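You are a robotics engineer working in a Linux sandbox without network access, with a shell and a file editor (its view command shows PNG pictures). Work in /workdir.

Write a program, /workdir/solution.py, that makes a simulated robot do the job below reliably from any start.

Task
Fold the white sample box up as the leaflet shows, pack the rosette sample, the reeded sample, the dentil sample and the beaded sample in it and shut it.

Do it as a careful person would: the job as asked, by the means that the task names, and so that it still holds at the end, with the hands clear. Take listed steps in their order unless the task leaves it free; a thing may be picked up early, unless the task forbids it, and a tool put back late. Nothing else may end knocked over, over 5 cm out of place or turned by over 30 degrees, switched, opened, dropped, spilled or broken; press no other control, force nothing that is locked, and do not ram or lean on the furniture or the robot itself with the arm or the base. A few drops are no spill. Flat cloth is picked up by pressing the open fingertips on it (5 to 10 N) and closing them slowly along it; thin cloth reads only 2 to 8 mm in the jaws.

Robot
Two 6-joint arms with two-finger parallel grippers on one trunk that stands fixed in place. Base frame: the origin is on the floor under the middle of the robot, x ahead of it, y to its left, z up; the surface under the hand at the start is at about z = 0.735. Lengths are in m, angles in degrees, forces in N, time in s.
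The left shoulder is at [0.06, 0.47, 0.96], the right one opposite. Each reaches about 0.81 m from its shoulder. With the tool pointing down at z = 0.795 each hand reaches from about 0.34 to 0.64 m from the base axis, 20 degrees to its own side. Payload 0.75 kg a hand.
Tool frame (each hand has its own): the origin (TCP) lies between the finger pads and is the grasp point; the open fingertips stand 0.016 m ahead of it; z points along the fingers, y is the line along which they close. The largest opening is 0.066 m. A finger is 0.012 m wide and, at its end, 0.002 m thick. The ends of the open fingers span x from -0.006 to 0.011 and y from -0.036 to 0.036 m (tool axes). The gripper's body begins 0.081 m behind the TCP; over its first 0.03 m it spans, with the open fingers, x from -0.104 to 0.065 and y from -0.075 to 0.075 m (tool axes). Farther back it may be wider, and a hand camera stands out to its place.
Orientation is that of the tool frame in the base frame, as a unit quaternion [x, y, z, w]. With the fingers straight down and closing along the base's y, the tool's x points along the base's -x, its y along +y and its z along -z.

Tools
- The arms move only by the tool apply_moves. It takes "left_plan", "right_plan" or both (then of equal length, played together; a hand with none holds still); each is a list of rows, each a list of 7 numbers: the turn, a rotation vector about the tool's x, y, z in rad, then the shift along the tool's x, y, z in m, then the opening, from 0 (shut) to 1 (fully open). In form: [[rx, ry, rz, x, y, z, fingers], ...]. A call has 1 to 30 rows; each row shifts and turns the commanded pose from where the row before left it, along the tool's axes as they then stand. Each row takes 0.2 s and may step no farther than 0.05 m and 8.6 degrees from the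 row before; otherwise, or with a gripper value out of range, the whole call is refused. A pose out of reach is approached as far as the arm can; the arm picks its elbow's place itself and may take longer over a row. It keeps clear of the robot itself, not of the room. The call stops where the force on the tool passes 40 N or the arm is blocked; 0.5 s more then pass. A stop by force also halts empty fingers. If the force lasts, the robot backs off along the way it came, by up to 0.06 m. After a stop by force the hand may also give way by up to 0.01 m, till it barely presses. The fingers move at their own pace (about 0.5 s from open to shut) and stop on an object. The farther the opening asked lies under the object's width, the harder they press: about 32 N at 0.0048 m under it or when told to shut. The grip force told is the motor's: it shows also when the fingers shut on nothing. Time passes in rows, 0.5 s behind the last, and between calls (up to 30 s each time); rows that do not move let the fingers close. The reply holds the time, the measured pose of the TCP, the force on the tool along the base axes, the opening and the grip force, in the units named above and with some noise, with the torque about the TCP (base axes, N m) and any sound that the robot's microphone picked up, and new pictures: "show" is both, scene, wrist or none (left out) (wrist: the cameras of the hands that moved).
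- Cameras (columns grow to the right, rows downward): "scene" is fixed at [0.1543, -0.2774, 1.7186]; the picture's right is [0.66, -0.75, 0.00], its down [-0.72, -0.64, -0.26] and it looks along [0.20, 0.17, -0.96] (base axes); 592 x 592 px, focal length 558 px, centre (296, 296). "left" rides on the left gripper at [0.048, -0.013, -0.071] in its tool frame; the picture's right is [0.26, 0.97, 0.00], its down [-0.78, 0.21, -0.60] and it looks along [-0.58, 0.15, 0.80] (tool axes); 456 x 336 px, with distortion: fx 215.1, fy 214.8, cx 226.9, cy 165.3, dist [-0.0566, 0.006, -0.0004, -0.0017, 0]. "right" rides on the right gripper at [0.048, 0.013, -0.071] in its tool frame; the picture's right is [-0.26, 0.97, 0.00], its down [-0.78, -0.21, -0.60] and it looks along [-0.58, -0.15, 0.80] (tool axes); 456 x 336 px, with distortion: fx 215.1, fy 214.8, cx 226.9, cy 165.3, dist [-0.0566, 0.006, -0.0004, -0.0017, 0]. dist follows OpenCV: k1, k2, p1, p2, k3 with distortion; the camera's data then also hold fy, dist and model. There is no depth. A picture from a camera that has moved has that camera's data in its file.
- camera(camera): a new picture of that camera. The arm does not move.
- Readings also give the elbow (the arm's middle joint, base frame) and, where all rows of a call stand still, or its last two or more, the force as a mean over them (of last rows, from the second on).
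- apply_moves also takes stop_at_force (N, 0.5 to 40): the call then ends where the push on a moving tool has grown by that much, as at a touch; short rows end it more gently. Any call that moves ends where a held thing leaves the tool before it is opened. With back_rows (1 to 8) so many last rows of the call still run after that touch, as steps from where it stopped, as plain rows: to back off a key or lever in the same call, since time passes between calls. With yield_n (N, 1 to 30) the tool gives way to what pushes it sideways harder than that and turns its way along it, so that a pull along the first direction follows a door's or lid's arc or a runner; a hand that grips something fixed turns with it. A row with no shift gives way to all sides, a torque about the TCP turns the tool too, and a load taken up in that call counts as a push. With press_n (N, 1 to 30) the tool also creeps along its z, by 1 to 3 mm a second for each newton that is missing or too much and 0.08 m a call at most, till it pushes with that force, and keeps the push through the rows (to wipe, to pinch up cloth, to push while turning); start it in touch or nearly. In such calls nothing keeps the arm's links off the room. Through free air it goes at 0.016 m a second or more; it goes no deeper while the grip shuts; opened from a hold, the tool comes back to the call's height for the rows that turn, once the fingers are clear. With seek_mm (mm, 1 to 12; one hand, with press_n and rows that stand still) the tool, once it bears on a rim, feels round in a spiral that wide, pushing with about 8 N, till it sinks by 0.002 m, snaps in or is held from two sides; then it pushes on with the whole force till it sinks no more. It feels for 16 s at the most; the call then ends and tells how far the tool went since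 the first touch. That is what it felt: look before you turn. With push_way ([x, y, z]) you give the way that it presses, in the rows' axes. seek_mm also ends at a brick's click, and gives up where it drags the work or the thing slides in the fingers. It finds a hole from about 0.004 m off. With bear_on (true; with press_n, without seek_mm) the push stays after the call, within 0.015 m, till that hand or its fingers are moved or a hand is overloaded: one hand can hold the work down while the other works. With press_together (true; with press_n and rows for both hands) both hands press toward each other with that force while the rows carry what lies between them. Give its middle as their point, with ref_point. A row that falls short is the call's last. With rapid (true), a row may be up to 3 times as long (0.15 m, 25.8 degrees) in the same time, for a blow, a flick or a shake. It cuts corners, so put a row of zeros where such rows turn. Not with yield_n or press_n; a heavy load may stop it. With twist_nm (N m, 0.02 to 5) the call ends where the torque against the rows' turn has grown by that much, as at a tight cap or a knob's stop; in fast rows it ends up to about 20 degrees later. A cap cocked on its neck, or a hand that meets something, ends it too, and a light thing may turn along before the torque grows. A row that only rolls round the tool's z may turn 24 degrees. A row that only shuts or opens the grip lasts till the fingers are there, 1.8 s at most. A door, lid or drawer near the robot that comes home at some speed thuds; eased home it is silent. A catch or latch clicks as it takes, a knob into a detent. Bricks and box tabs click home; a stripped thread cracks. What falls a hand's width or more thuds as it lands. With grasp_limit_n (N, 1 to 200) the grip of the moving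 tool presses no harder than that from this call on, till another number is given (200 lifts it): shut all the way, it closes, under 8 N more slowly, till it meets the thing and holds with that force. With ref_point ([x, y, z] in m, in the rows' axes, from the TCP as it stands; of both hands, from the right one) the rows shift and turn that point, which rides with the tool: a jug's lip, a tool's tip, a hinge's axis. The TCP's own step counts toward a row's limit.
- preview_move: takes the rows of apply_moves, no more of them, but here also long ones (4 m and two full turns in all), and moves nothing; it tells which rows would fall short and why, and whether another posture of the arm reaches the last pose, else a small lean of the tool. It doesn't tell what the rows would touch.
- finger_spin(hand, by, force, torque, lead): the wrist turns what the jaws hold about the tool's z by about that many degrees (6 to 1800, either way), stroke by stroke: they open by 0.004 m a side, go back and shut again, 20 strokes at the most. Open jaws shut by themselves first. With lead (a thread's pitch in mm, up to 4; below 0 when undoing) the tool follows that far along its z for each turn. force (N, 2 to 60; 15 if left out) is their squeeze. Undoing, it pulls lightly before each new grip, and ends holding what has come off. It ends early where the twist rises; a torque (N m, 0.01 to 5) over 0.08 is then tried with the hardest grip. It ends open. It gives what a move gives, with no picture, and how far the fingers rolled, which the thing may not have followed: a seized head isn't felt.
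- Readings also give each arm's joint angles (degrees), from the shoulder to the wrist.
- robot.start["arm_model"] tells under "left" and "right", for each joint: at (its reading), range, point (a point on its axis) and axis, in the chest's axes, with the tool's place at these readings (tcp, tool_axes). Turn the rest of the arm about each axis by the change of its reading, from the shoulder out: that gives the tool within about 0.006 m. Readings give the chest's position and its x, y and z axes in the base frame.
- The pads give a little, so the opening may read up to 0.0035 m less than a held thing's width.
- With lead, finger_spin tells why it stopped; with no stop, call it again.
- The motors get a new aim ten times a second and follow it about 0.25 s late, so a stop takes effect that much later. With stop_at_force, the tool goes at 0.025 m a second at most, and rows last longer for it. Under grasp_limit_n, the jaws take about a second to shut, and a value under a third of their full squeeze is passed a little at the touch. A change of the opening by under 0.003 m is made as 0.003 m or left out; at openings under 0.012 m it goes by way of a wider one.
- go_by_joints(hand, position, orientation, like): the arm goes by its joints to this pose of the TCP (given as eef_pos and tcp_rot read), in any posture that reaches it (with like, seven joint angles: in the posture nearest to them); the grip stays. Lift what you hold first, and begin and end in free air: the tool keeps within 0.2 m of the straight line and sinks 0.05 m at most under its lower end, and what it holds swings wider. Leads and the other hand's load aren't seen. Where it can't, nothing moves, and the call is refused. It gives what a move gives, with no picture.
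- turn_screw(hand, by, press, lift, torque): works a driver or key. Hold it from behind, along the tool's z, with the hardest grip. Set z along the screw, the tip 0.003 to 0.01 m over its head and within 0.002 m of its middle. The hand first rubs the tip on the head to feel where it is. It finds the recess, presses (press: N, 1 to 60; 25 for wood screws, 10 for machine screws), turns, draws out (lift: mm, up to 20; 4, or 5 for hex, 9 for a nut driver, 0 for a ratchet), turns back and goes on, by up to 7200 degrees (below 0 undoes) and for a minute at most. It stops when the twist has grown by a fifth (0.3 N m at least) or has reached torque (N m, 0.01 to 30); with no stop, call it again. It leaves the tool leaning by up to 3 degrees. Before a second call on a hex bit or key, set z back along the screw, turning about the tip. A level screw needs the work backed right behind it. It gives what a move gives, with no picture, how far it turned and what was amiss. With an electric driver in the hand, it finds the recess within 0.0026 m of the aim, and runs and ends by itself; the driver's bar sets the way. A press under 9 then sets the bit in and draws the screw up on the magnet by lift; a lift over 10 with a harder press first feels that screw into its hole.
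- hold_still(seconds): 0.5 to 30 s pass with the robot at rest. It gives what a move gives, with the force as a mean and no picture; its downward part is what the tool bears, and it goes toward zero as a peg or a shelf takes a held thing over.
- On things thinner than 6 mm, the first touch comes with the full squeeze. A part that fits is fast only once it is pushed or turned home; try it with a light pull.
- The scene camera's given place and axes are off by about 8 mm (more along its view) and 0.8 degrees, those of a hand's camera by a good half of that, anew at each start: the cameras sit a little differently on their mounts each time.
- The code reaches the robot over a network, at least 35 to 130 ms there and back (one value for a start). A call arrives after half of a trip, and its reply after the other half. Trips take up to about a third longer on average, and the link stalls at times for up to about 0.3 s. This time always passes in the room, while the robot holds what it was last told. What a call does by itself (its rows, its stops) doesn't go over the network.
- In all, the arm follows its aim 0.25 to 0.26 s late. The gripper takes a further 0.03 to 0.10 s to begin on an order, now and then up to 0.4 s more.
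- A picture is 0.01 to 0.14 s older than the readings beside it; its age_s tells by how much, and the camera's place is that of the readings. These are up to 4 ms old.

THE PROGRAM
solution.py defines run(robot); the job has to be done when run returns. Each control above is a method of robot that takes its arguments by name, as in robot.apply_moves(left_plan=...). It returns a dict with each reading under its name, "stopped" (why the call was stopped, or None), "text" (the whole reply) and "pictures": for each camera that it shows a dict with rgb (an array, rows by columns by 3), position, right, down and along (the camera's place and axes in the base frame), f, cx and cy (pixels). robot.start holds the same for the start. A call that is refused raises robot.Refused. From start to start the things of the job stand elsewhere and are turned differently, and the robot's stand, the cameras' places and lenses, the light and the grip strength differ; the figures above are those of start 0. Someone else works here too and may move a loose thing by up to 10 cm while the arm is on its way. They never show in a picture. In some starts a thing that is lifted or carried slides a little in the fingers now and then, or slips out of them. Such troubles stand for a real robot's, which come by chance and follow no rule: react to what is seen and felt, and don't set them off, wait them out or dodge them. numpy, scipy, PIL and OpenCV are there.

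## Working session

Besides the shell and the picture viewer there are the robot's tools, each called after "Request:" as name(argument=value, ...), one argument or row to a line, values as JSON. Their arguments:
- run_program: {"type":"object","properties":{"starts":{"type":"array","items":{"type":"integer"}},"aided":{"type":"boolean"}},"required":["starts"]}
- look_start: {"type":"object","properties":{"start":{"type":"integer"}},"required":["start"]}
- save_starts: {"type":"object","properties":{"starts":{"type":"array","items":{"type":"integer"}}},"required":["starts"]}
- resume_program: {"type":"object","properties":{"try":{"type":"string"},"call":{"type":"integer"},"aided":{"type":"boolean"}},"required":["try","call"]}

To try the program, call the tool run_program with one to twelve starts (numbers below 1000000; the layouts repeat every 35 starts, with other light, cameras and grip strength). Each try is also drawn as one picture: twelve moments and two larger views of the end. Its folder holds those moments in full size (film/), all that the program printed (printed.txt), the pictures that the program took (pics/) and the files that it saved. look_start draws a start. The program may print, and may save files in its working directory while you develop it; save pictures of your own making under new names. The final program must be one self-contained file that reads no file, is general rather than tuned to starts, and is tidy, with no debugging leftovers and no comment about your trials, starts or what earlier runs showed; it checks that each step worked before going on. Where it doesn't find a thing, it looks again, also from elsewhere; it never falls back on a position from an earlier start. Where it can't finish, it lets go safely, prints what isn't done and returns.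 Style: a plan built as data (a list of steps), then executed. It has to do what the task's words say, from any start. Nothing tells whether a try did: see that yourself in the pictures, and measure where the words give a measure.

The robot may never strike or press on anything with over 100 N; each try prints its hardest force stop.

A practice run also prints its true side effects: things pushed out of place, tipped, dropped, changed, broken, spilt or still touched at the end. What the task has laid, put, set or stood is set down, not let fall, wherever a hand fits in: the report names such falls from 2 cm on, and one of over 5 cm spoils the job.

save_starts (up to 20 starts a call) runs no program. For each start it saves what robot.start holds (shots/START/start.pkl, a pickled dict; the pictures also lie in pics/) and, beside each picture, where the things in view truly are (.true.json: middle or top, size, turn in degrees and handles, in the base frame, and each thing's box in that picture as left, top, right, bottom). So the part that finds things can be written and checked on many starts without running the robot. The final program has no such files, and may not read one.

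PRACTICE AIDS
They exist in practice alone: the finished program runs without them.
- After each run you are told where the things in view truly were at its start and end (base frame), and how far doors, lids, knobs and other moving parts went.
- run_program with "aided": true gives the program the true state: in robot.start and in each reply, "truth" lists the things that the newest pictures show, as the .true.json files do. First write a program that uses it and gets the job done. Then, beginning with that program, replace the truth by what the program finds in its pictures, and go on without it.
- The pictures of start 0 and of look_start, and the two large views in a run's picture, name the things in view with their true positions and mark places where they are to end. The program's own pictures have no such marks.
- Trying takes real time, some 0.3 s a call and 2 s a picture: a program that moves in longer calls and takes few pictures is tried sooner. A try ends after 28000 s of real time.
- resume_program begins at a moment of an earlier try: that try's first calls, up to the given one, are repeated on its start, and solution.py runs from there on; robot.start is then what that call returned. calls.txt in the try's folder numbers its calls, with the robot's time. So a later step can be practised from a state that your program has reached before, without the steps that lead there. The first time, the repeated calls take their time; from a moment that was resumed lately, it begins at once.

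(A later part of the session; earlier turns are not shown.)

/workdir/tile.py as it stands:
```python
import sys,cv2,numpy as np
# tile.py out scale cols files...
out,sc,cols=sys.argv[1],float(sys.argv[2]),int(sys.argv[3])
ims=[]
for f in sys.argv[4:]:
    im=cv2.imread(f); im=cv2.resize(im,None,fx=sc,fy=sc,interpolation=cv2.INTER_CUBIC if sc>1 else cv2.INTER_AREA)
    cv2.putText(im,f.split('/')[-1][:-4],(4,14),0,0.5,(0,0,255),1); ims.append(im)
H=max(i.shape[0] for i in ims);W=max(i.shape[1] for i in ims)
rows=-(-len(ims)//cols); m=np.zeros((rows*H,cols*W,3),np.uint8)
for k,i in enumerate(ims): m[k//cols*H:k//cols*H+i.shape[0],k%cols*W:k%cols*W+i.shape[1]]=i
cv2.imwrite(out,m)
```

View /workdir/v/a.png

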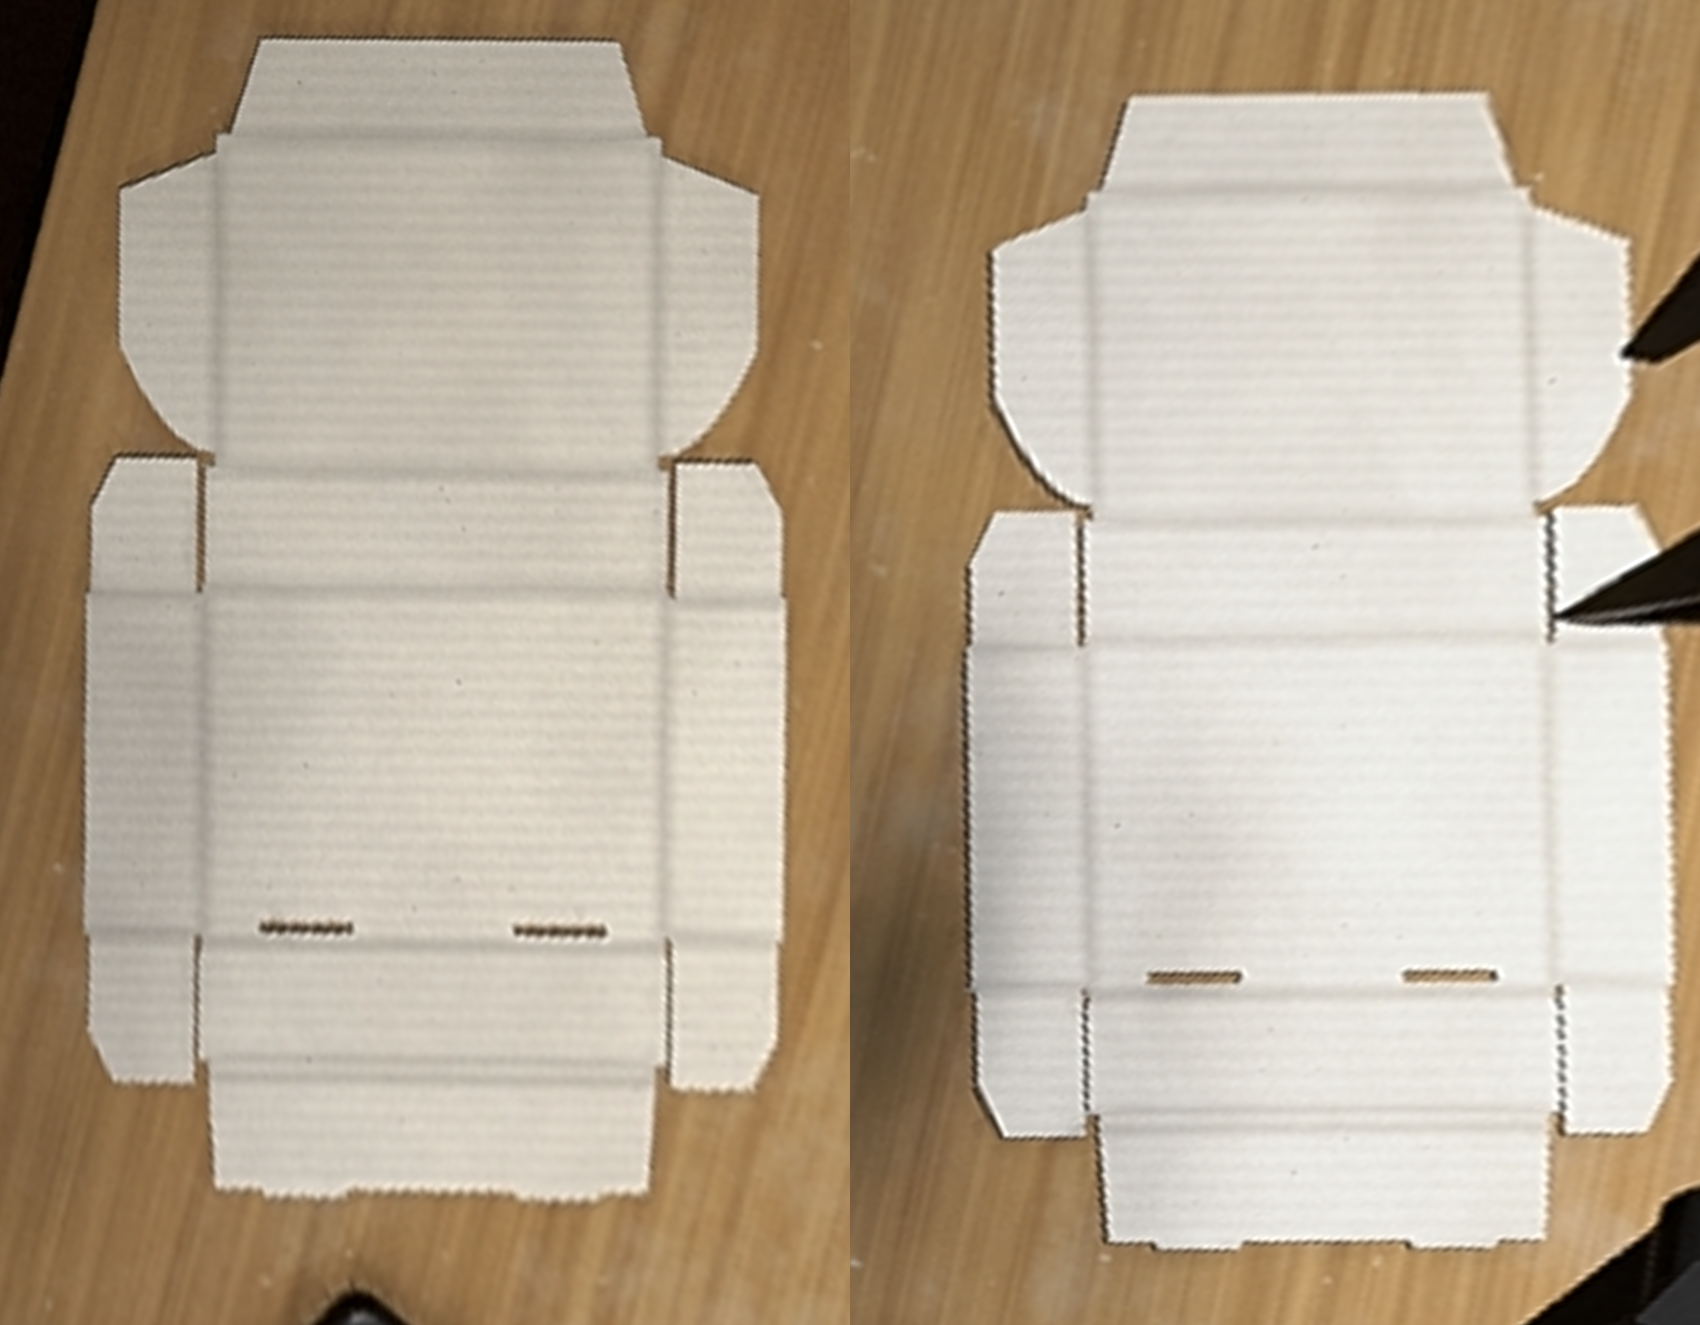

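```bash
cd /workdir
cat > dev.py <<'E'
import numpy as np, pickle, time, json
from scipy.spatial.transform import Rotation as R
np.set_printoptions(precision=4,suppress=True,linewidth=160)
DOWN=R.from_quat([0,1,0,0])
def rz(a): return R.from_euler('z',a,degrees=True)
def ry(a): return R.from_euler('y',a,degrees=True)
def rx(a): return R.from_euler('x',a,degrees=True)
class Bot:
    def __init__(s,robot):
        s.r=robot; s.o=robot.start; s.log=[robot.start]
        s.cmd={h:s.meas(h) for h in ('left','right')}
        s.g={h:s.o[h+'_opening']/0.066 for h in ('left','right')}
    def meas(s,h): return np.array(s.o[h+'_eef_pos']),R.from_quat(s.o[h+'_tcp_rot'])
    def rows(s,h,p,rot,g,step=0.03,n=None):
        p0,r0=s.cmd[h]; p=np.array(p,float)
        dr=(r0.inv()*rot).as_rotvec()
        n=n or int(max(1,np.ceil(np.linalg.norm(p-p0)/step),np.ceil(np.degrees(np.linalg.norm(dr))/8)))
        rows=[];r=r0
        for i in range(n):
            rows.append([float(x) for x in list(dr/n)+list(r.inv().apply((p-p0)/n))+[g]]); r=r*R.from_rotvec(dr/n)
        s.cmd[h]=(p,rot); s.g[h]=g
        return rows
    def move(s,h,p,rot,g=None,step=0.03,wait=0,**kw):
        g=s.g[h] if g is None else g
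        rows=s.rows(h,p,rot,min(1,g),step)+[[0,0,0,0,0,0,min(1,g)]]*wait
        while rows:
            k=dict(kw)
            if len(rows)>30: k.pop('show',None)
            s.o=s.r.apply_moves(**{h+'_plan':rows[:30]},**k); rows=rows[30:]
            s.o['cmd']={a:(b[0].copy(),b[1].as_quat()) for a,b in s.cmd.items()}
            s.log.append(s.o)
            if s.o['stopped']: print('STOP',s.o['stopped']); break
        return s.o
    def rep(s,h,tag=''):
        p,r=s.meas(h); c,cr=s.cmd[h]
        print(tag,h,'t',s.o['time_s'],'p',p,'err mm',np.round((p-c)*1000,1),'deg',np.round(np.degrees((r*cr.inv()).as_rotvec()),1),'F',s.o[h+'_contact_force'],'op',s.o[h+'_opening'])
    def save(s): pickle.dump(s.log,open('log.pkl','wb'))
E
cat > solution.py <<'E'
import sys; sys.path.insert(0,'/workdir')
from dev import *
def run(robot):
    b=Bot(robot); rng=np.random.default_rng(0)
    t=[x for x in robot.start['truth'] if x['name']=='white sample box'][0]
    c=np.array(t['centre'])
    for h,sg in (('left',1),('right',-1)):
        o='right' if h=='left' else 'left'
        b.move(o,[0.3,-sg*0.42,1.05],DOWN)
        for k in range(22):
            yaw=rng.uniform(-70,70)-sg*40; tilt=rng.uniform(0,40); 
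            az=np.radians(-sg*60+rng.uniform(-60,60))
            rot=R.from_rotvec(np.radians(tilt)*np.array([np.sin(az),-np.cos(az),0]))*rz(yaw)*DOWN
            p=np.array([c[0]+rng.uniform(-0.03,0.1),c[1]+rng.uniform(-0.06,0.06)+sg*0.04,rng.uniform(0.8,0.95)])
            b.move(h,p,rot,g=[1,1,0.5,0][k%4],wait=3,show='wrist'); b.rep(h,k)
    b.save()
E
```

```text
(no output)
```

Request:
run_program(
  starts=[0,12],
  aided=true,
)

```text
start 0: the program ran to its end; ended at 134 s after 46 calls; force stops 0; side effects: none; picture: runs/004_start0/film.png
truly, at the start (base frame, m): white sample box middle [0.292, 0.02, 0.736], turned -59.0 degrees; rosette sample middle [0.374, -0.35, 0.748], turned 7.0 degrees; white sample box inside top [0.293, 0.021, 0.738], turned -59.0 degrees; reeded sample middle [0.464, -0.339, 0.748], turned 11.0 degrees; dentil sample middle [0.364, -0.267, 0.748], turned 2.0 degrees; beaded sample middle [0.454, -0.256, 0.748], turned 10.0 degrees; white sample box front wall middle [0.21, -0.029, 0.736], turned to -0.0 degrees (shut 90.0, open 0.0); white sample box right side middle [0.352, -0.078, 0.736], turned to 0.0 degrees (shut 90.0, open 0.0); white sample box right front ear middle [0.269, -0.129, 0.736], turned to -0.0 degrees (shut 90.0, open 0.0); white sample box wall top middle [0.187, -0.043, 0.736], turned to -0.0 degrees (shut 90.0, open 0.0); white sample box inner wall middle [0.165, -0.057, 0.736], turned to 0.0 degrees (shut 90.0, open 0.0); white sample box back wall middle [0.373, 0.07, 0.736], turned to -0.0 degrees (shut 90.0, open 0.0); white sample box right back ear middle [0.432, -0.028, 0.736], turned to 0.0 degrees (shut 90.0, open 0.0); white sample box left side middle [0.232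, 0.119, 0.736], turned to 0.0 degrees (shut 90.0, open 0.0); white sample box left back ear middle [0.313, 0.168, 0.736], turned to 0.0 degrees (shut 90.0, open 0.0); white sample box lid middle [0.45, 0.117, 0.736], turned to 0.0 degrees (shut 90.0, open 0.0)
truly, at the end (base frame, m): white sample box middle [0.292, 0.02, 0.736], turned -59.0 degrees; rosette sample middle [0.374, -0.35, 0.748], turned 7.0 degrees; white sample box inside top [0.293, 0.021, 0.738], turned -59.0 degrees; reeded sample middle [0.464, -0.339, 0.748], turned 11.0 degrees; dentil sample middle [0.364, -0.267, 0.748], turned 2.0 degrees; beaded sample middle [0.454, -0.256, 0.748], turned 10.0 degrees; white sample box back wall middle [0.373, 0.07, 0.736], turned to -0.0 degrees (shut 90.0, open 0.0); white sample box right side middle [0.352, -0.078, 0.736], turned to 0.0 degrees (shut 90.0, open 0.0); white sample box front wall middle [0.21, -0.029, 0.736], turned to -0.0 degrees (shut 90.0, open 0.0); white sample box wall top middle [0.187, -0.043, 0.736], turned to -0.0 degrees (shut 90.0, open 0.0); white sample box left side middle [0.232, 0.119, 0.736], turned to 0.0 degrees (shut 90.0, open 0.0); white sample box right back ear middle [0.432, -0.028, 0.736], turned to 0.0 degrees (shut 90.0, open 0.0); white sample box right front ear middle [0.269, -0.129, 0.736], turned to -0.0 degrees (shut 90.0, open 0.0); white sample box inner wall middle [0.165, -0.057, 0.736], turned to 0.0 degrees (shut 90.0, open 0.0); white sample box left back ear middle [0.313, 0.168, 0.736], turned to 0.0 degrees (shut 90.0, open 0.0); white sample box left front ear middle [0.149, 0.068, 0.736], turned to -0.0 degrees (shut 90.0, open 0.0)
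truly, parts that move: white sample box front wall turns from 90 (shut) to 0 (open) degrees: -0 at the start, -0 to -0 on the way, -0 at the end; white sample box right side turns from 90 (shut) to 0 (open) degrees: 0 at the start, 0 to 0 on the way, 0 at the end; white sample box right front ear turns from 90 (shut) to 0 (open) degrees: -0 at the start, -0 to -0 on the way, -0 at the end; white sample box wall top turns from 90 (shut) to 0 (open) degrees: -0 at the start, -0 to -0 on the way, -0 at the end; white sample box inner wall turns from 90 (shut) to 0 (open) degrees: 0 at the start, 0 to 0 on the way, 0 at the end; white sample box back wall turns from 90 (shut) to 0 (open) degrees: -0 at the start, -0 to -0 on the way, -0 at the end; white sample box right back ear turns from 90 (shut) to 0 (open) degrees: 0 at the start, 0 to 0 on the way, 0 at the end; white sample box left side turns from 90 (shut) to 0 (open) degrees: 0 at the start, 0 to 0 on the way, 0 at the end
-5.4, -13.8, 1.6] op 0.066
1 right t 74.2 p [0.3389 0.0188 0.8199] err mm [-0.3 -3.  -1.9] deg [-0.6 -0.1 -0.2] F [-9.4, -14.4, 1.1] op 0.066
2 right t 77.3 p [ 0.3684 -0.0339  0.9017] err mm [ -0.6  -3.7 -22.8] deg [-2.5  1.   0. ] F [1.2, 0.6, -7.9] op 0.033
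3 right t 80.1 p [ 0.3473 -0.0474  0.8941] err mm [  0.5  -0.3 -11.3] deg [-1.5  0.3  0.1] F [1.2, 3.7, -1.9] op 0.0
4 right t 84.7 p [ 0.2716 -0.0378  0.8637] err mm [ 1.9 -3.5 -0.8] deg [-0.5 -0.5 -0.4] F [-6.3, -13.2, -1.8] op 0.066
5 right t 87.7 p [ 0.3017 -0.0487  0.9159] err mm [ -0.5  -1.1 -13.6] deg [-1.6  0.8  0.5] F [9.2, 10.7, -1.5] op 0.066
6 right t 90.6 p [ 0.391  -0.0464  0.8274] err mm [-0.3 -4.3 -0. ] deg [-0.6  0.4 -0.2] F [-7.2, -10.4, 3.5] op 0.033
7 right t 92.6 p [0.3837 0.0295 0.9069] err mm [-2.9 -1.6 -5.3] deg [-0.8  0.2  0.2] F [-9.7, -11.1, -1.4] op 0.0
8 right t 94.6 p [0.3516 0.0022 0.8233] err mm [ 2.5 -3.6 -1.8] deg [-0.5  0.3 -0.1] F [-9.4, -16.9, 0.3] op 0.066
9 right t 97.8 p [ 0.3375 -0.0592  0.8645] err mm [  0.3  -2.5 -14.4] deg [-1.7  0.8  0.4] F [8.3, 11.4, -4.2] op 0.066
10 right t 99.9 p [ 0.3376 -0.083   0.9149] err mm [ 1.3 -3.8 -1. ] deg [-0.5  0.  -0.3] F [-9.6, -12.3, -2.4] op 0.033
11 right t 102.9 p [0.2901 0.0004 0.8319] err mm [ 3.7 -0.3  2.6] deg [-0.3 -0.  -0.5] F [1.5, 2.2, 5.2] op 0.0
12 right t 105.9 p [ 0.2722 -0.0206  0.8954] err mm [  0.8  -0.6 -16.2] deg [-1.8  0.4  0.1] F [7.7, 12.8, -3.7] op 0.066
13 right t 108.7 p [ 0.358  -0.0736  0.8591] err mm [ 1.6 -4.1 -0.2] deg [-0.2  0.   0.1] F [-6.8, -12.5, 0.7] op 0.066
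14 right t 112.4 p [0.3623 0.0265 0.8157] err mm [ 0.7 -3.3 -3.4] deg [-0.6 -0.3 -0. ] F [-12.3, -17.0, 1.9] op 0.033
15 right t 116.6 p [ 0.3428 -0.0271  0.805 ] err mm [ -1.6  -6.7 -19.5] deg [-2.   1.   0.2] F [-1.3, -0.2, -6.2] op 0.0
16 right t 120.0 p [ 0.3234 -0.0198  0.9009] err mm [  1.6  -0.7 -17.5] deg [-1.8  0.6 -0.1] F [7.7, 12.2, -2.9] op 0.066
17 right t 123.4 p [ 0.3683 -0.0242  0.9419] err mm [ 1.2 -2.9 -6.4] deg [-1.1  0.3 -0.3] F [-4.8, -10.7, -3.8] op 0.066
18 right t 125.5 p [0.3254 0.0196 0.892 ] err mm [0.8 2.  1.6] deg [-0.4 -0.5  0.1] F [1.6, 2.4, 4.6] op 0.033
19 right t 129.1 p [ 0.373  -0.034   0.8504] err mm [2.5 0.2 1.6] deg [-0.  -0.1 -0.3] F [-1.1, -2.3, 3.9] op 0.0
20 right t 131.7 p [0.3174 0.0217 0.8107] err mm [ 0.5 -3.6 -2.3] deg [-0.8 -0.1 -0.2] F [-6.2, -10.2, 3.2] op 0.066
21 right t 134.3 p [0.304  0.0122 0.8189] err mm [  0.1  -3.4 -14.9] deg [-1.6  0.1 -0. ] F [3.3, 7.3, -5.5] op 0.066

start 12: the program ran to its end; ended at 136 s after 46 calls; force stops 0; side effects: none; picture: runs/004_start12/film.png
truly, at the start (base frame, m): white sample box middle [0.343, 0.053, 0.736], turned -99.0 degrees; rosette sample middle [0.308, -0.267, 0.748], turned -66.0 degrees; white sample box inside top [0.344, 0.053, 0.738], turned -99.0 degrees; reeded sample middle [0.344, -0.349, 0.748], turned -62.0 degrees; dentil sample middle [0.384, -0.233, 0.748], turned -71.0 degrees; beaded sample middle [0.421, -0.315, 0.748], turned -63.0 degrees; white sample box right side middle [0.325, -0.061, 0.736], turned to 0.0 degrees (shut 90.0, open 0.0); white sample box right front ear middle [0.228, -0.045, 0.736], turned to -0.0 degrees (shut 90.0, open 0.0); white sample box front wall middle [0.249, 0.068, 0.736],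 turned to -0.0 degrees (shut 90.0, open 0.0); white sample box wall top middle [0.222, 0.072, 0.736], turned to -0.0 degrees (shut 90.0, open 0.0); white sample box inner wall middle [0.196, 0.076, 0.736], turned to 0.0 degrees (shut 90.0, open 0.0); white sample box right back ear middle [0.418, -0.076, 0.736], turned to 0.0 degrees (shut 90.0, open 0.0); sample tray middle [0.364, -0.291, 0.741], turned -66.0 degrees; white sample box back wall middle [0.437, 0.038, 0.736], turned to -0.0 degrees (shut 90.0, open 0.0); white sample box left side middle [0.361, 0.167, 0.736], turned to 0.0 degrees (shut 90.0, open 0.0); white sample box left front ear middle [0.265, 0.182, 0.736], turned to -0.0 degrees (shut 90.0, open 0.0)
truly, at the end (base frame, m): white sample box middle [0.343, 0.053, 0.736], turned -99.0 degrees; white sample box inside top [0.344, 0.053, 0.738], turned -99.0 degrees; white sample box back wall middle [0.437, 0.038, 0.736], turned to -0.0 degrees (shut 90.0, open 0.0); white sample box front wall middle [0.249, 0.068, 0.736], turned to -0.0 degrees (shut 90.0, open 0.0); white sample box right side middle [0.325, -0.061, 0.736], turned to 0.0 degrees (shut 90.0, open 0.0); white sample box left side middle [0.361, 0.167, 0.736], turned to 0.0 degrees (shut 90.0, open 0.0); white sample box wall top middle [0.222, 0.072, 0.736], turned to -0.0 degrees (shut 90.0, open 0.0); white sample box right back ear middle [0.418, -0.076, 0.736], turned to 0.0 degrees (shut 90.0, open 0.0); white sample box left back ear middle [0.454, 0.151, 0.736], turned to 0.0 degrees (shut 90.0, open 0.0); white sample box right front ear middle [0.228, -0.045, 0.736], turned to -0.0 degrees (shut 90.0, open 0.0); white sample box inner wall middle [0.196, 0.076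, 0.736], turned to 0.0 degrees (shut 90.0, open 0.0); white sample box left front ear middle [0.265, 0.182, 0.736], turned to -0.0 degrees (shut 90.0, open 0.0); white sample box lid middle [0.526, 0.024, 0.736], turned to 0.0 degrees (shut 90.0, open 0.0); white sample box right lid wing middle [0.512, -0.08, 0.736], turned to 0.0 degrees (shut 90.0, open 0.0); white sample box left lid wing middle [0.545, 0.127, 0.736], turned to 0.0 degrees (shut 90.0, open 0.0); white sample box lid flap middle [0.61, 0.01, 0.736], turned to 0.0 degrees (shut 90.0, open 0.0)
truly, parts that move: white sample box right side turns from 90 (shut) to 0 (open) degrees: 0 at the start, 0 to 0 on the way, 0 at the end; white sample box right front ear turns from 90 (shut) to 0 (open) degrees: -0 at the start, -0 to -0 on the way, -0 at the end; white sample box front wall turns from 90 (shut) to 0 (open) degrees: -0 at the start, -0 to -0 on the way, -0 at the end; white sample box wall top turns from 90 (shut) to 0 (open) degrees: -0 at the start, -0 to -0 on the way, -0 at the end; white sample box inner wall turns from 90 (shut) to 0 (open) degrees: 0 at the start, 0 to 0 on the way, 0 at the end; white sample box right back ear turns from 90 (shut) to 0 (open) degrees: 0 at the start, 0 to 0 on the way, 0 at the end; white sample box back wall turns from 90 (shut) to 0 (open) degrees: -0 at the start, -0 to -0 on the way, -0 at the end; white sample box left side turns from 90 (shut) to 0 (open) degrees: 0 at the start, 0 to 0 on the way, 0 at the end
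 [-5.9, -11.8, 0.3] op 0.066
1 right t 75.4 p [0.3918 0.0539 0.8206] err mm [ 1.6 -0.9 -1.2] deg [-0.5 -0.3 -0.2] F [-14.0, -20.1, 1.5] op 0.066
2 right t 78.6 p [ 0.42   -0.0006  0.898 ] err mm [  0.   -3.4 -26.5] deg [-2.6  1.  -0. ] F [1.2, 0.2, -6.2] op 0.033
3 right t 81.4 p [ 0.3993 -0.0143  0.899 ] err mm [ 1.5 -0.2 -6.4] deg [-0.9  0.   0.3] F [1.4, 3.3, 0.8] op 0.0
4 right t 86.0 p [ 0.3239 -0.0037  0.8645] err mm [ 3.2 -2.4  0. ] deg [-0.3 -0.4 -0.4] F [-9.3, -16.6, -0.8] op 0.066
5 right t 89.0 p [ 0.3521 -0.0153  0.9121] err mm [ -1.1  -0.7 -17.4] deg [-2.2  1.   0.4] F [11.1, 13.2, -3.3] op 0.066
6 right t 92.0 p [ 0.4442 -0.014   0.8269] err mm [ 1.9 -4.9 -0.5] deg [-0.5  0.4 -0.2] F [-10.1, -13.2, 3.3] op 0.033
7 right t 94.0 p [0.4384 0.0612 0.9091] err mm [ 0.8 -2.9 -3.1] deg [-0.8 -0.3 -0.1] F [-15.7, -18.1, -1.5] op 0.0
8 right t 96.0 p [0.4029 0.0385 0.8258] err mm [ 2.8 -0.3  0.7] deg [-0.4  0.1 -0.1] F [-13.9, -24.6, 0.1] op 0.066
9 right t 99.2 p [ 0.3871 -0.0241  0.8619] err mm [ -1.1  -0.4 -17. ] deg [-2.1  1.2  0.5] F [10.1, 11.9, -5.1] op 0.066
10 right t 101.4 p [ 0.3884 -0.0471  0.917 ] err mm [ 1.1 -0.9  1.1] deg [-0.1  0.  -0.5] F [-13.1, -15.2, -2.6] op 0.033
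11 right t 104.4 p [0.3402 0.0318 0.8324] err mm [ 2.8 -1.9  3.1] deg [-0.1 -0.2 -0.6] F [0.6, 1.5, 5.1] op 0.0
12 right t 107.4 p [0.3234 0.0115 0.8913] err mm [  1.   -1.5 -20.3] deg [-2.   0.6  0.4] F [10.8, 15.4, -2.7] op 0.066
13 right t 110.2 p [ 0.4084 -0.0385  0.8596] err mm [ 1.  -2.   0.3] deg [-0.2  0.1  0.1] F [-9.4, -14.5, 0.6] op 0.066
14 right t 114.0 p [0.4157 0.0624 0.8283] err mm [ 3.1 -0.4  9.2] deg [ 0.2 -0.8 -0.4] F [-17.1, -21.2, 4.3] op 0.033
15 right t 118.2 p [0.3953 0.0087 0.8113] err mm [ -0.1  -3.9 -13.2] deg [-1.4  0.8  0. ] F [-6.3, -10.9, -2.9] op 0.0
16 right t 121.6 p [0.3725 0.0128 0.8949] err mm [ -0.3  -1.1 -23.5] deg [-2.1  0.9 -0.4] F [14.3, 19.1, -2.1] op 0.066
17 right t 125.0 p [0.4188 0.0096 0.9454] err mm [ 0.7 -2.1 -2.9] deg [-0.7  0.2  0.1] F [-10.0, -16.6, -3.1] op 0.066
18 right t 127.2 p [0.3746 0.0504 0.8904] err mm [-1.  -0.2 -0. ] deg [-0.6 -0.1  0. ] F [2.8, 3.2, 3.0] op 0.033
19 right t 130.8 p [ 0.4244 -0.0028  0.8491] err mm [ 2.9 -1.6  0.3] deg [-0.5 -0.3 -0.3] F [2.3, 4.3, 2.8] op 0.0
20 right t 133.4 p [0.3668 0.0546 0.812 ] err mm [-1.1 -3.7 -1. ] deg [-0.9 -0.  -0.4] F [-7.5, -12.0, 4.9] op 0.0655
21 right t 136.1 p [0.3557 0.0465 0.8281] err mm [ 0.8 -2.1 -5.7] deg [-0.8  0.  -0.2] F [1.4, 2.0, 0.2] op 0.0655
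```

```bash
cd /workdir; cat > kin.py <<'E'
import numpy as np
from scipy.spatial.transform import Rotation as R
IDX=[0,1,3,4,5,6]
def rodr(a,t):
    K=np.array([[0,-a[2],a[1]],[a[2],0,-a[0]],[-a[1],a[0],0]])
    return np.eye(3)+np.sin(t)*K+(1-np.cos(t))*K@K
class Arm:
    def __init__(s,start,h):
        m=start['arm_model'][h]; c=np.array(start['chest position'])
        s.q0=np.radians(np.array(m['at'])[IDX]); s.pt=np.array(m['point'])[IDX]+c
        ax=np.array(m['axis'])[IDX]; s.ax=ax/np.linalg.norm(ax,axis=1)[:,None]
        s.tcp=np.array(m['tcp'])+c; s.R0=R.from_matrix(np.array(m['tool_axes']).T).as_matrix()
        s.lim=np.radians(np.array(m['range'])[IDX])
    def fk(s,q,full=False):
        Rm=np.eye(3);t=np.zeros(3);A=[];P=[]
        for a,p,d in zip(s.ax,s.pt,q-s.q0):
            A.append(Rm@a);P.append(Rm@p+t)
            r=rodr(a,d); t=t+Rm@(p-r@p); Rm=Rm@r
        p=Rm@s.tcp+t; Rm=Rm@s.R0
        return (p,Rm,np.array(A),np.array(P)) if full else (p,Rm)
    def jac(s,q):
        p,Rm,A,P=s.fk(q,True); return np.vstack([np.cross(A,p-P).T,A.T])
    def ik(s,p,Rm,q):
        q=q.copy()
        for i in range(40):
            a,b,A,P=s.fk(q,True); e=np.r_[p-a,R.from_matrix(Rm@b.T).as_rotvec()]
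            if np.abs(e).max()<1e-6: break
            J=np.vstack([np.cross(A,a-P).T,A.T])
            d=np.linalg.solve(J.T@J+1e-6*np.eye(6),J.T@e); q+=d/max(1,np.abs(d).max()/0.3)
        return q,np.abs(e).max()
def qof(o,h): return np.radians(np.array(o[h+'_joint angles'])[IDX])
E
python3 - <<'E'
import pickle,sys; sys.path.insert(0,'/workdir')
from kin import *
np.set_printoptions(precision=1,suppress=True,linewidth=200)
L=pickle.load(open('/workdir/runs/004_start0/log.pkl','rb'))
A={h:Arm(L[0],h) for h in('left','right')}
for h in A:
  qp=qof(L[0],h); n=0
  for o in L[1:]:
    if h not in o['pictures']: continue
    q=qof(o,h); p,Rm=A[h].fk(q)
    c=o['cmd'][h]; qc,e=A[h].ik(c[0],R.from_quat(c[1]).as_matrix(),q)
    J=A[h].jac(q); tau=J.T@np.r_[o[h+'_contact_force'],o[h+'_ft_torque']]
    n+=1
    if n<15: print(h[0],np.degrees(q).round(),'fkerr',(p-o[h+'_eef_pos'])*1e3,'dq',np.degrees(q-qp).round(),'err',np.degrees(q-qc),'tau',tau)
    qp=q
E
```

```text
l [57. 14. 98. 10. 64. 32.] fkerr [-0.1 -0.3  0.5] dq [ -8. -31.  54.  10. -29. -34.] err [ 0.1  1.  -0.1  0.3  0.  -0.2] tau [-0.5 -0.3 -5.3  0.1 -3.3 -0. ]
l [ 48.  27. 109.  16.  14.   8.] fkerr [ 0.4 -0.5  0.4] dq [ -9.  14.  11.   5. -50. -24.] err [ 0.4 -0.9 -0.6  1.1  0.2 -0.7] tau [-0.1 -2.8 -2.5  0.1 -0.7  0. ]
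l [59. 22. 98. -0. 61. 68.] fkerr [ 0.4 -0.1  0. ] dq [ 11.  -6. -11. -16.  46.  60.] err [-0.1  1.2  0.5  0.1 -0.5 -0.5] tau [-0.2  2.7  0.6 -0.2 -0.9 -0. ]
l [ 54.  18. 100.  18.  56. -23.] fkerr [-0.  -0.1 -0. ] dq [ -4.  -3.   2.  19.  -5. -92.] err [ 0.3  0.2  0.5 -0.  -0.1  0.2] tau [ 0.6  2.6  4.1 -0.5  1.5 -0. ]
l [ 54.  27.  83. -14.  61.  36.] fkerr [ 0.3 -0.   0.6] dq [  0.   9. -17. -32.   5.  59.] err [-0.1 -1.1  0.7  0.5 -0.4 -0.4] tau [-0.8  1.5  5.6  0.4  3.3  0. ]
l [49. 31. 87. 16. 53. 26.] fkerr [ 0.4  0.4 -0.5] dq [ -5.   3.   4.  30.  -8. -10.] err [ 0.  -1.  -0.2  0.4  0.1 -0.5] tau [ 0.6 -3.2 -2.8  0.4 -0.5 -0. ]
l [ 71.  26. 105. -50.  43.  64.] fkerr [-0.2 -0.1 -0.1] dq [ 22.  -4.  18. -66. -10.  38.] err [-0.   1.2 -0.5 -0.1 -0.1  0.1] tau [ 0.9  0.8 -3.8 -0.6 -2.7  0. ]
l [53. 32. 75.  6. 60. 24.] fkerr [ 0.3 -0.   0.6] dq [-18.   6. -31.  55.  17. -41.] err [ 0.2 -0.9  0.5  0.3 -0.2  0.1] tau [ 0.1  1.7  5.9 -0.3  3.7 -0. ]
l [ 67.  23. 121. -65.  24.  27.] fkerr [ 0.3 -0.1  0.4] dq [ 14. -10.  47. -71. -36.   4.] err [-0.2  1.  -0.6  0.   0.1  0.1] tau [ 0.7  1.2 -3.4 -0.4 -1.3  0. ]
l [55. 42. 74.  2. 58. -9.] fkerr [0.2 0.3 0. ] dq [-12.  19. -47.  67.  34. -37.] err [ 0.1 -0.9  0.6  0.4 -0.1 -0.6] tau [ 0.5  0.6  4.3 -0.   3.1 -0.1]
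l [55. 33. 74.  7. 69. -1.] fkerr [0.7 0.2 0.3] dq [-0. -9.  0.  5. 11.  8.] err [-0.   1.1  0.4  0.2 -0.4 -0.3] tau [-0.9  0.4 -4.  -0.3 -3.6 -0.1]
l [ 56.   5. 118.  31.  25. -51.] fkerr [ 0.  -0.3  0.5] dq [  1. -29.  44.  24. -44. -50.] err [-0.2  1.  -0.2  1.2  0.1 -1.5] tau [-1.4  1.4 -3.3  0.2 -1.9  0.1]
l [ 56.   5. 115.   7.  22.   1.] fkerr [ 0.2  0.  -0.3] dq [  0.   0.  -3. -23.  -3.  52.] err [-0.1 -0.7  0.9  0.9 -0.2 -1.1] tau [-0.1  1.6  4.5 -0.1  2.   0. ]
l [ 61.  18.  94. -12.  52.  89.] fkerr [0.2 0.2 0.3] dq [  5.  13. -20. -20.  29.  88.] err [-0.  -1.2  0.8 -0.1 -0.4 -0.3] tau [-0.5  0.8  4.9  0.1  2.8 -0.1]
r [ 66.  31.  81. -16.  51.  -9.] fkerr [ 0.1  0.1 -0.1] dq [ 48.  53. -29. -16. -42. -27.] err [-0.1 -0.1  0.7 -0.3  0.3  0.2] tau [-1.1  0.5  4.2  0.2  3.1  0.1]
r [ 60.  42.  74.   1.  50. -45.] fkerr [ 0.3  0.1 -0.1] dq [ -7.  11.  -7.  17.  -1. -36.] err [ 0.  -0.1  0.4 -0.7  0.   0.6] tau [ 0.6  1.4  4.8  0.   2.9 -0.1]
r [ 66.  30.  85. -39.  55.  58.] fkerr [ 0.2 -0.4 -0.3] dq [  6. -12.  11. -41.   5. 103.] err [-0.1  2.3  0.4 -0.1 -0.  -0.1] tau [-0.1  3.8  1.9  0.7 -0.5  0. ]
r [ 60.  30.  80. -13.  63.  94.] fkerr [ 0.5 -0.1  0.8] dq [-6. -0. -5. 26.  7. 36.] err [ 0.1  1.6 -0.6 -0.5  0.4  0. ] tau [ 0.6  0.5 -0.8  0.1 -0.9 -0. ]
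r [ 63.  29.  86.   3.  61. -40.] fkerr [ 0.2 -0.3 -0.1] dq [   2.   -0.    6.   16.   -2. -134.] err [-0.2 -0.2  0.5 -0.8 -0.   0.5] tau [-0.1  1.9  4.9 -0.1  2.5  0. ]
r [ 50.  16. 106.  44.  38. -19.] fkerr [ 0.4 -0.1 -0.3] dq [-13. -14.  20.  41. -23.  21.] err [-0.   1.8 -0.3 -0.8  0.4  0.1] tau [-1.   0.4 -3.7  0.4 -1.9 -0.1]
r [ 54.  34.  88.  -7.  39. -35.] fkerr [ 0.2 -0.3  0.2] dq [  4.  19. -19. -51.   1. -16.] err [-0.3 -0.3  0.4  0.1  0.7 -0.3] tau [-0.5  0.2  3.6  0.1  2.5  0.1]
r [ 52.  34.  75.  21.  44. -53.] fkerr [ 0.3 -0.   0.5] dq [ -1.  -0. -13.  28.   5. -18.] err [ 0.2  0.1  0.6 -0.5 -0.   0.1] tau [ 1.2  1.2  4.1 -0.3  2.4 -0.1]
r [ 61.  45.  67.  -8.  62. -26.] fkerr [-0.   0.3  0.6] dq [  8.  11.  -8. -29.  18.  26.] err [-0.4  0.1  0.   0.1  0.3 -0.4] tau [-0.4  2.   5.4  0.2  3.4  0. ]
r [ 53.  20. 110.  29.  18.   2.] fkerr [0.2 0.4 0.3] dq [ -8. -25.  43.  36. -43.  28.] err [-0.2  1.8 -0.5 -0.8  0.6  0.1] tau [-0.   1.1 -3.3  0.1 -1.4 -0.1]
r [53. 26. 81.  3. 72.  9.] fkerr [ 0.4  0.1 -0.1] dq [  1.   7. -29. -25.  53.   7.] err [-0.3 -0.1  0.3 -0.3  0.1  0. ] tau [0.2 1.5 4.8 0.1 2.8 0.1]
r [ 68.  31.  93. -20.  37. -24.] fkerr [ 0.6 -0.4  0.4] dq [ 15.   5.  12. -23. -35. -33.] err [-0.4 -0.  -0.7  0.1  1.  -0.2] tau [-0.4 -2.7 -2.2 -0.2 -0.3  0.1]
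r [57. 26. 89. 24. 56. -6.] fkerr [ 0.2 -0.   0.1] dq [-12.  -6.  -4.  44.  19.  18.] err [ 0.1  2.1 -0.4 -0.7 -0.1  0.2] tau [-0.8  0.5 -3.8  0.1 -3.1 -0.1]
r [ 58.  29.  90. -15.  53.  71.] fkerr [0.  0.3 0.4] dq [  1.   3.   0. -39.  -4.  77.] err [-0.4 -0.3  0.5 -0.1 -0.1 -0.6] tau [-0.9  0.7  4.2  0.2  2.4  0. ]
```

```bash
cd /workdir; cat > vis.py <<'E'
import numpy as np, cv2
from scipy.spatial.transform import Rotation as R
from scipy.optimize import least_squares
from scipy import ndimage as ndi
HALF=np.array([(0,-.170),(.034,-.170),(.035,-.173),(.067,-.173),(.068,-.170),(.088,-.170),(.088,-.1187),(.0925,-.1187),(.0925,-.069),
 (.0955,-.069),(.0955,-.127),(.128,-.127),(.138,-.108),(.138,-.068),(.1395,-.068),(.1395,.068),(.138,.068),(.138,.104),(.128,.1225),(.0955,.1225),(.0955,.069),
 (.0925,.069),(.0925,.1184),(.0885,.1184),(.0885,.124),(.093,.125),(.1046,.131),(.1186,.150),(.1275,.167),(.1275,.2305),(.0885,.245),(.0885,.2525),(.083,.2525),(.072,.290),(0,.290)])
OUT=np.vstack([HALF,HALF[::-1][1:-1]*[-1,1]])
def camR(c): return np.array([c['right'],c['down'],c['along']]).T
def projq(c,q):
    z=np.maximum(q[...,2],1e-3); x=q[...,0]/z; y=q[...,1]/z
    if 'dist' in c:
        k1,k2,p1,p2,k3=c['dist']; r=np.minimum(x*x+y*y,4); f=1+k1*r+k2*r*r+k3*r**3
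        x,y=x*f+2*p1*x*y+p2*(r+2*x*x),y*f+p1*(r+2*y*y)+2*p2*x*y
    return np.stack([c['f']*x+c['cx']-0.5,c.get('fy',c['f'])*y+c['cy']-0.5],-1)
def proj(c,P,pose=None):
    p,Rm=pose if pose is not None else (np.array(c['position']),camR(c))
    return projq(c,(P-p)@Rm)
def boxpts(uv,cen,yaw,z=0.738):
    a=np.radians(yaw); return np.c_[cen[0]+uv[:,0]*np.cos(a)-uv[:,1]*np.sin(a),cen[1]+uv[:,0]*np.sin(a)+uv[:,1]*np.cos(a),np.full(len(uv),z)]
def dense(poly,step=0.004):
    P=[];N=[]
    for a,b in zip(poly,np.roll(poly,-1,0)):
        L=np.linalg.norm(b-a); n=max(1,int(L/step)); t=(np.arange(n)+.5)/n
        P.append(a+t[:,None]*(b-a)); N.append(np.tile([(b-a)[1]/L,-(b-a)[0]/L],(n,1)))
    return np.vstack(P),np.vstack(N)
E
python3 - <<'E'
import pickle,sys; sys.path.insert(0,'/workdir')
from vis import *
L=pickle.load(open('/workdir/runs/004_start0/log.pkl','rb'))
b=L[0]['truth'][0]; P=boxpts(dense(OUT,0.002)[0],b['centre'],b['yaw'])
ims=[]
for o in L[1:]:
  for h,c in o['pictures'].items():
    im=c['rgb'].copy()
    for x,y in proj(c,P): cv2.circle(im,(int(x),int(y)),0,(255,0,0),1)
    ims.append(im)
ims=ims[0:6]+ims[22:28]
cv2.imwrite('v/a.png',np.vstack([np.hstack(ims[i:i+4]) for i in (0,4,8)])[...,::-1])
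E
```

```text
(no output)
```

View /workdir/v/a.png

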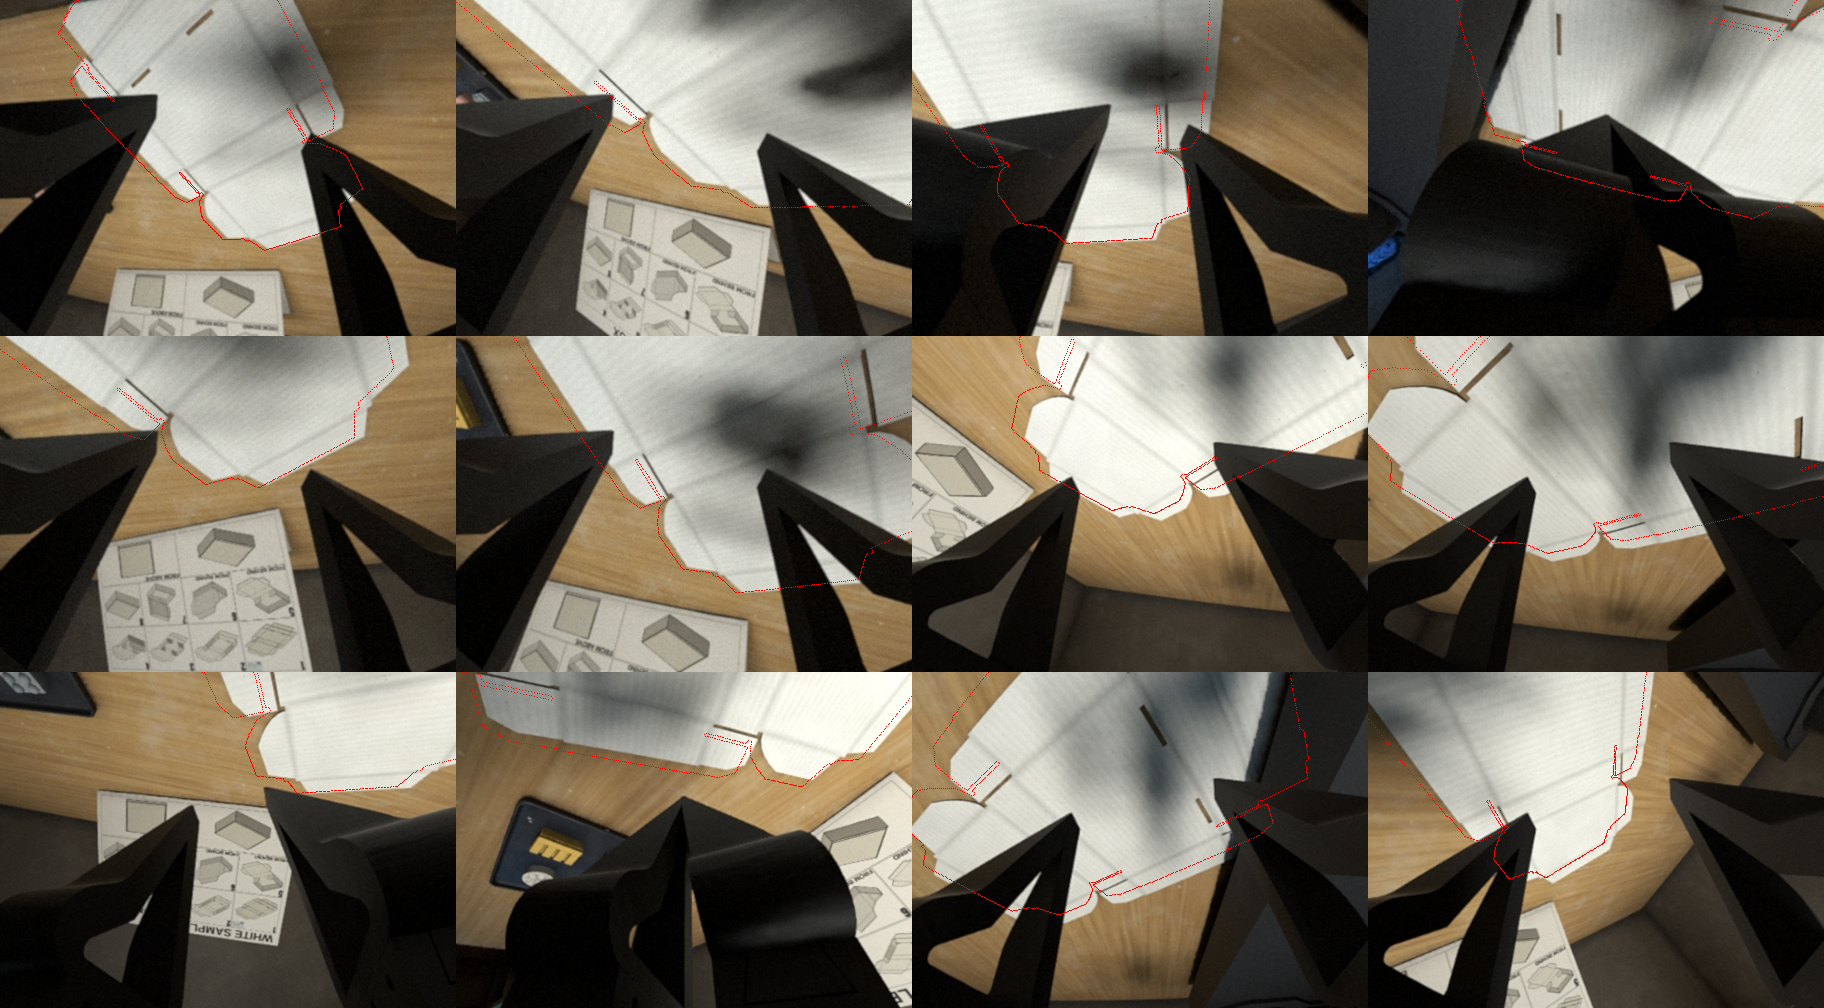

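```bash
cd /workdir; cat >> vis.py <<'E'
SLOTS=[np.array([(.032,-.063),(.068,-.063),(.068,-.067),(.032,-.067)])*[s,1] for s in (1,-1)]
SLOTS[1]=SLOTS[1][::-1]
def model(out=OUT,slots=SLOTS,step=0.001):
    a=[dense(p,step) for p in [out]+slots]
    return np.vstack([x[0] for x in a]),np.vstack([x[1] for x in a])
def edges(rgb):
    "subpixel card/wood edge points with outward normals"
    f=cv2.GaussianBlur(rgb.astype(np.float32),(0,0),0.8)
    B=f[...,2]; gx=cv2.Sobel(B,cv2.CV_32F,1,0)/8; gy=cv2.Sobel(B,cv2.CV_32F,0,1)/8; m=np.hypot(gx,gy)
    y,x=np.nonzero((m>4)&(m>0.06*B)); k=(x>4)&(y>4)&(x<B.shape[1]-5)&(y<B.shape[0]-5); x,y=x[k],y[k]
    n=-np.c_[gx[y,x],gy[y,x]]/m[y,x][:,None]; P=np.c_[x,y].astype(float)
    S=lambda im,d:ndi.map_coordinates(im,(P+d*n)[:,::-1].T,order=1)
    a,b,c=S(m,-1),m[y,x],S(m,1); k=(b>=a)&(b>c)
    off=0.5*(a-c)/np.minimum(a-2*b+c,-1e-6); P=(P+off[:,None]*n)[k]; n=n[k]
    ratio=(B+2)/(f[...,0]+2)
    ins=S(ratio,-3); out=np.minimum(np.minimum(S(ratio,2),S(ratio,3)),S(ratio,4)); 
    k=(ins>0.72)&(out<0.72*ins)&(S(B,-3)>60)&(S(f[...,0],3)>45)
    return P[k],n[k]
from scipy.spatial import cKDTree
def icp(c,E,MP,MN,pose,sched=(25,15,8,5,3,2,1.5,1.5),prior=(0.01,0.06)):
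    P,n=E; p0,R0=pose; x=np.zeros(6)
    po=lambda x:(p0+x[:3],R.from_rotvec(x[3:]).as_matrix()@R0)
    T=np.c_[-MN[:,1],MN[:,0],MN[:,2]*0]
    for s in sched:
      for it in range(2):
        a=proj(c,MP,po(x)); t=proj(c,MP+T*1e-4,po(x))-a; t/=np.linalg.norm(t,axis=1)[:,None]+1e-12
        nn=np.c_[-t[:,1],t[:,0]]; o=proj(c,MP+MN*1e-4,po(x))-a; nn*=np.sign((nn*o).sum(1))[:,None]
        w=s*1.5+4
        d,j=cKDTree(np.c_[a,nn*w]).query(np.c_[P,n*w]); k=d<2*s+3; j=j[k]
        if k.sum()<20: return None
        f=lambda x:((proj(c,MP[j],po(x))-P[k])*nn[j]).sum(1)
        r=f(x); J=np.stack([(f(x+1e-5*e)-r)/1e-5 for e in np.eye(6)],1)
        W=1/(1+(r/(s/2))**2)/(s/2)**2/10; Pr=np.diag([prior[0]**-2]*3+[prior[1]**-2]*3)
        H=J.T@(J*W[:,None])+Pr; x=x-np.linalg.solve(H,J.T@(W*r)+Pr@x)
    return dict(pose=po(x),x=x,n=int((abs(r)<1).sum()),rms=np.sqrt(np.mean(np.minimum(r*r,4))),H=H,j=j,P=P[k],nn=nn[j],r=r)
E
cat > cal1.py <<'E'
import pickle,sys
from vis import *
np.set_printoptions(precision=1,suppress=True,linewidth=200)
res={}
for run in ['004_start0','004_start12']:
  L=pickle.load(open(f'/workdir/runs/{run}/log.pkl','rb'))
  b=L[0]['truth'][0]; M,N=model(); MP=boxpts(M,b['centre'],b['yaw']); MN=boxpts(N,[0,0],b['yaw'],0)
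  ims=[]
  for i,o in enumerate(L):
   if i==0: continue
   for h,c in o['pictures'].items():
    E=edges(c['rgb']); f=icp(c,E,MP,MN,(np.array(c['position']),camR(c)))
    if f is None: continue
    res[run,i,h]=f
    if run=='004_start0' and i%2: print(h,f['n'],len(E[0]),round(f['rms'],2),f['x'][:3]*1e3,np.degrees(f['x'][3:]),np.sqrt(np.diag(np.linalg.inv(f['H'])))[:3]*1e3)
    im=c['rgb'].copy()
    for x,y in proj(c,MP[::2],f['pose']): cv2.circle(im,(int(x+.5),int(y+.5)),0,(255,0,0),1)
    for x,y in E[0][::3]: cv2.circle(im,(int(x+.5),int(y+.5)),0,(0,255,0),1)
    ims.append(im)
ims=ims[0:4]+ims[22:26]
cv2.imwrite('v/a.png',np.vstack([np.hstack(ims[i:i+4]) for i in (0,4)])[...,::-1])
pickle.dump(res,open('cal1.pkl','wb'))
E
time python3 cal1.py
```

```text
left 395 647 0.19 [ 4.9 -8.8 -1.3] [-1.1 -0.8  1. ] [2.1 4.8 2.3]
left 290 328 0.36 [-3.1 -8.5 -4. ] [-1.1 -1.   1.1] [0.8 1.9 1.3]
left 680 942 0.32 [ 2.8 -4.8 -2.6] [-1.2 -0.7  0.6] [0.6 1.3 0.6]
left 336 340 0.17 [ 3.5 -5.1 -0.6] [-1.5 -0.2  0.2] [2.8 5.3 3.7]
left 379 565 0.23 [-1.6 -9.1 -5.3] [-1.4 -1.   0.6] [1.6 1.5 0.8]
left 393 558 0.25 [ -1.7 -10.2  -1.5] [-1.2 -0.6  1. ] [3.7 3.  3. ]
left 571 752 0.32 [ 4.9 -3.4  0.9] [-1.1  0.   0.5] [1.5 2.2 0.8]
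left 318 399 0.18 [ 1.5 -0.7 -4.5] [-0.6 -1.1  1.2] [3.7 4.3 1.8]
left 506 863 0.28 [ 4.8 -4.4  0.2] [-0.7 -0.2  0.9] [1.  1.8 0.9]
left 316 335 0.25 [ 2.3 -6.1 -1.2] [-1.  -0.2  0.6] [1.6 2.  1.6]
left 594 753 0.29 [ 3.5 -5.  -2.5] [-0.6 -0.4  0.7] [1.  1.4 0.5]
right 473 706 0.55 [ 5.8 -7.3  2. ] [-1.3 -0.  -1. ] [1.3 1.1 0.5]
right 377 583 0.25 [ 1.1 -4.9  5.1] [-1.6 -0.1 -1.3] [2.  2.3 3.2]
right 574 597 0.41 [ 4.6 -6.4  2. ] [-1.6 -0.1 -0.7] [0.8 0.9 0.8]
right 426 586 0.3 [ 2.1 -6.5  4.5] [-1.9  0.5 -0.9] [1.4 0.4 2. ]
right 636 728 0.33 [ 2.5 -5.9  4.2] [-1.9 -0.3 -0.9] [0.7 0.5 0.6]
right 600 739 0.3 [ 3.5 -7.1  1. ] [-1.6  0.4 -0.7] [0.8 1.4 1.3]
right 689 815 0.34 [ 3.5 -6.6  0.6] [-1.8  0.7 -0. ] [0.8 1.4 0.8]
right 617 682 0.52 [ 3.4 -6.7  0.3] [-1.6  0.3 -0.4] [0.4 0.3 0.3]
right 519 609 0.4 [ 5.5 -7.7  0.5] [-1.6  0.5 -0.5] [1.3 1.2 0.8]
right 417 653 0.64 [-0.4 -3.8 -0.3] [-1.6  1.1  0.5] [0.8 1.7 0.7]
right 430 455 0.36 [ 3.5 -5.4  0.7] [-1.5  0.1 -0.6] [1.  0.8 0.5]
real	0m5.636s
user	0m5.552s
sys	0m0.216s
```

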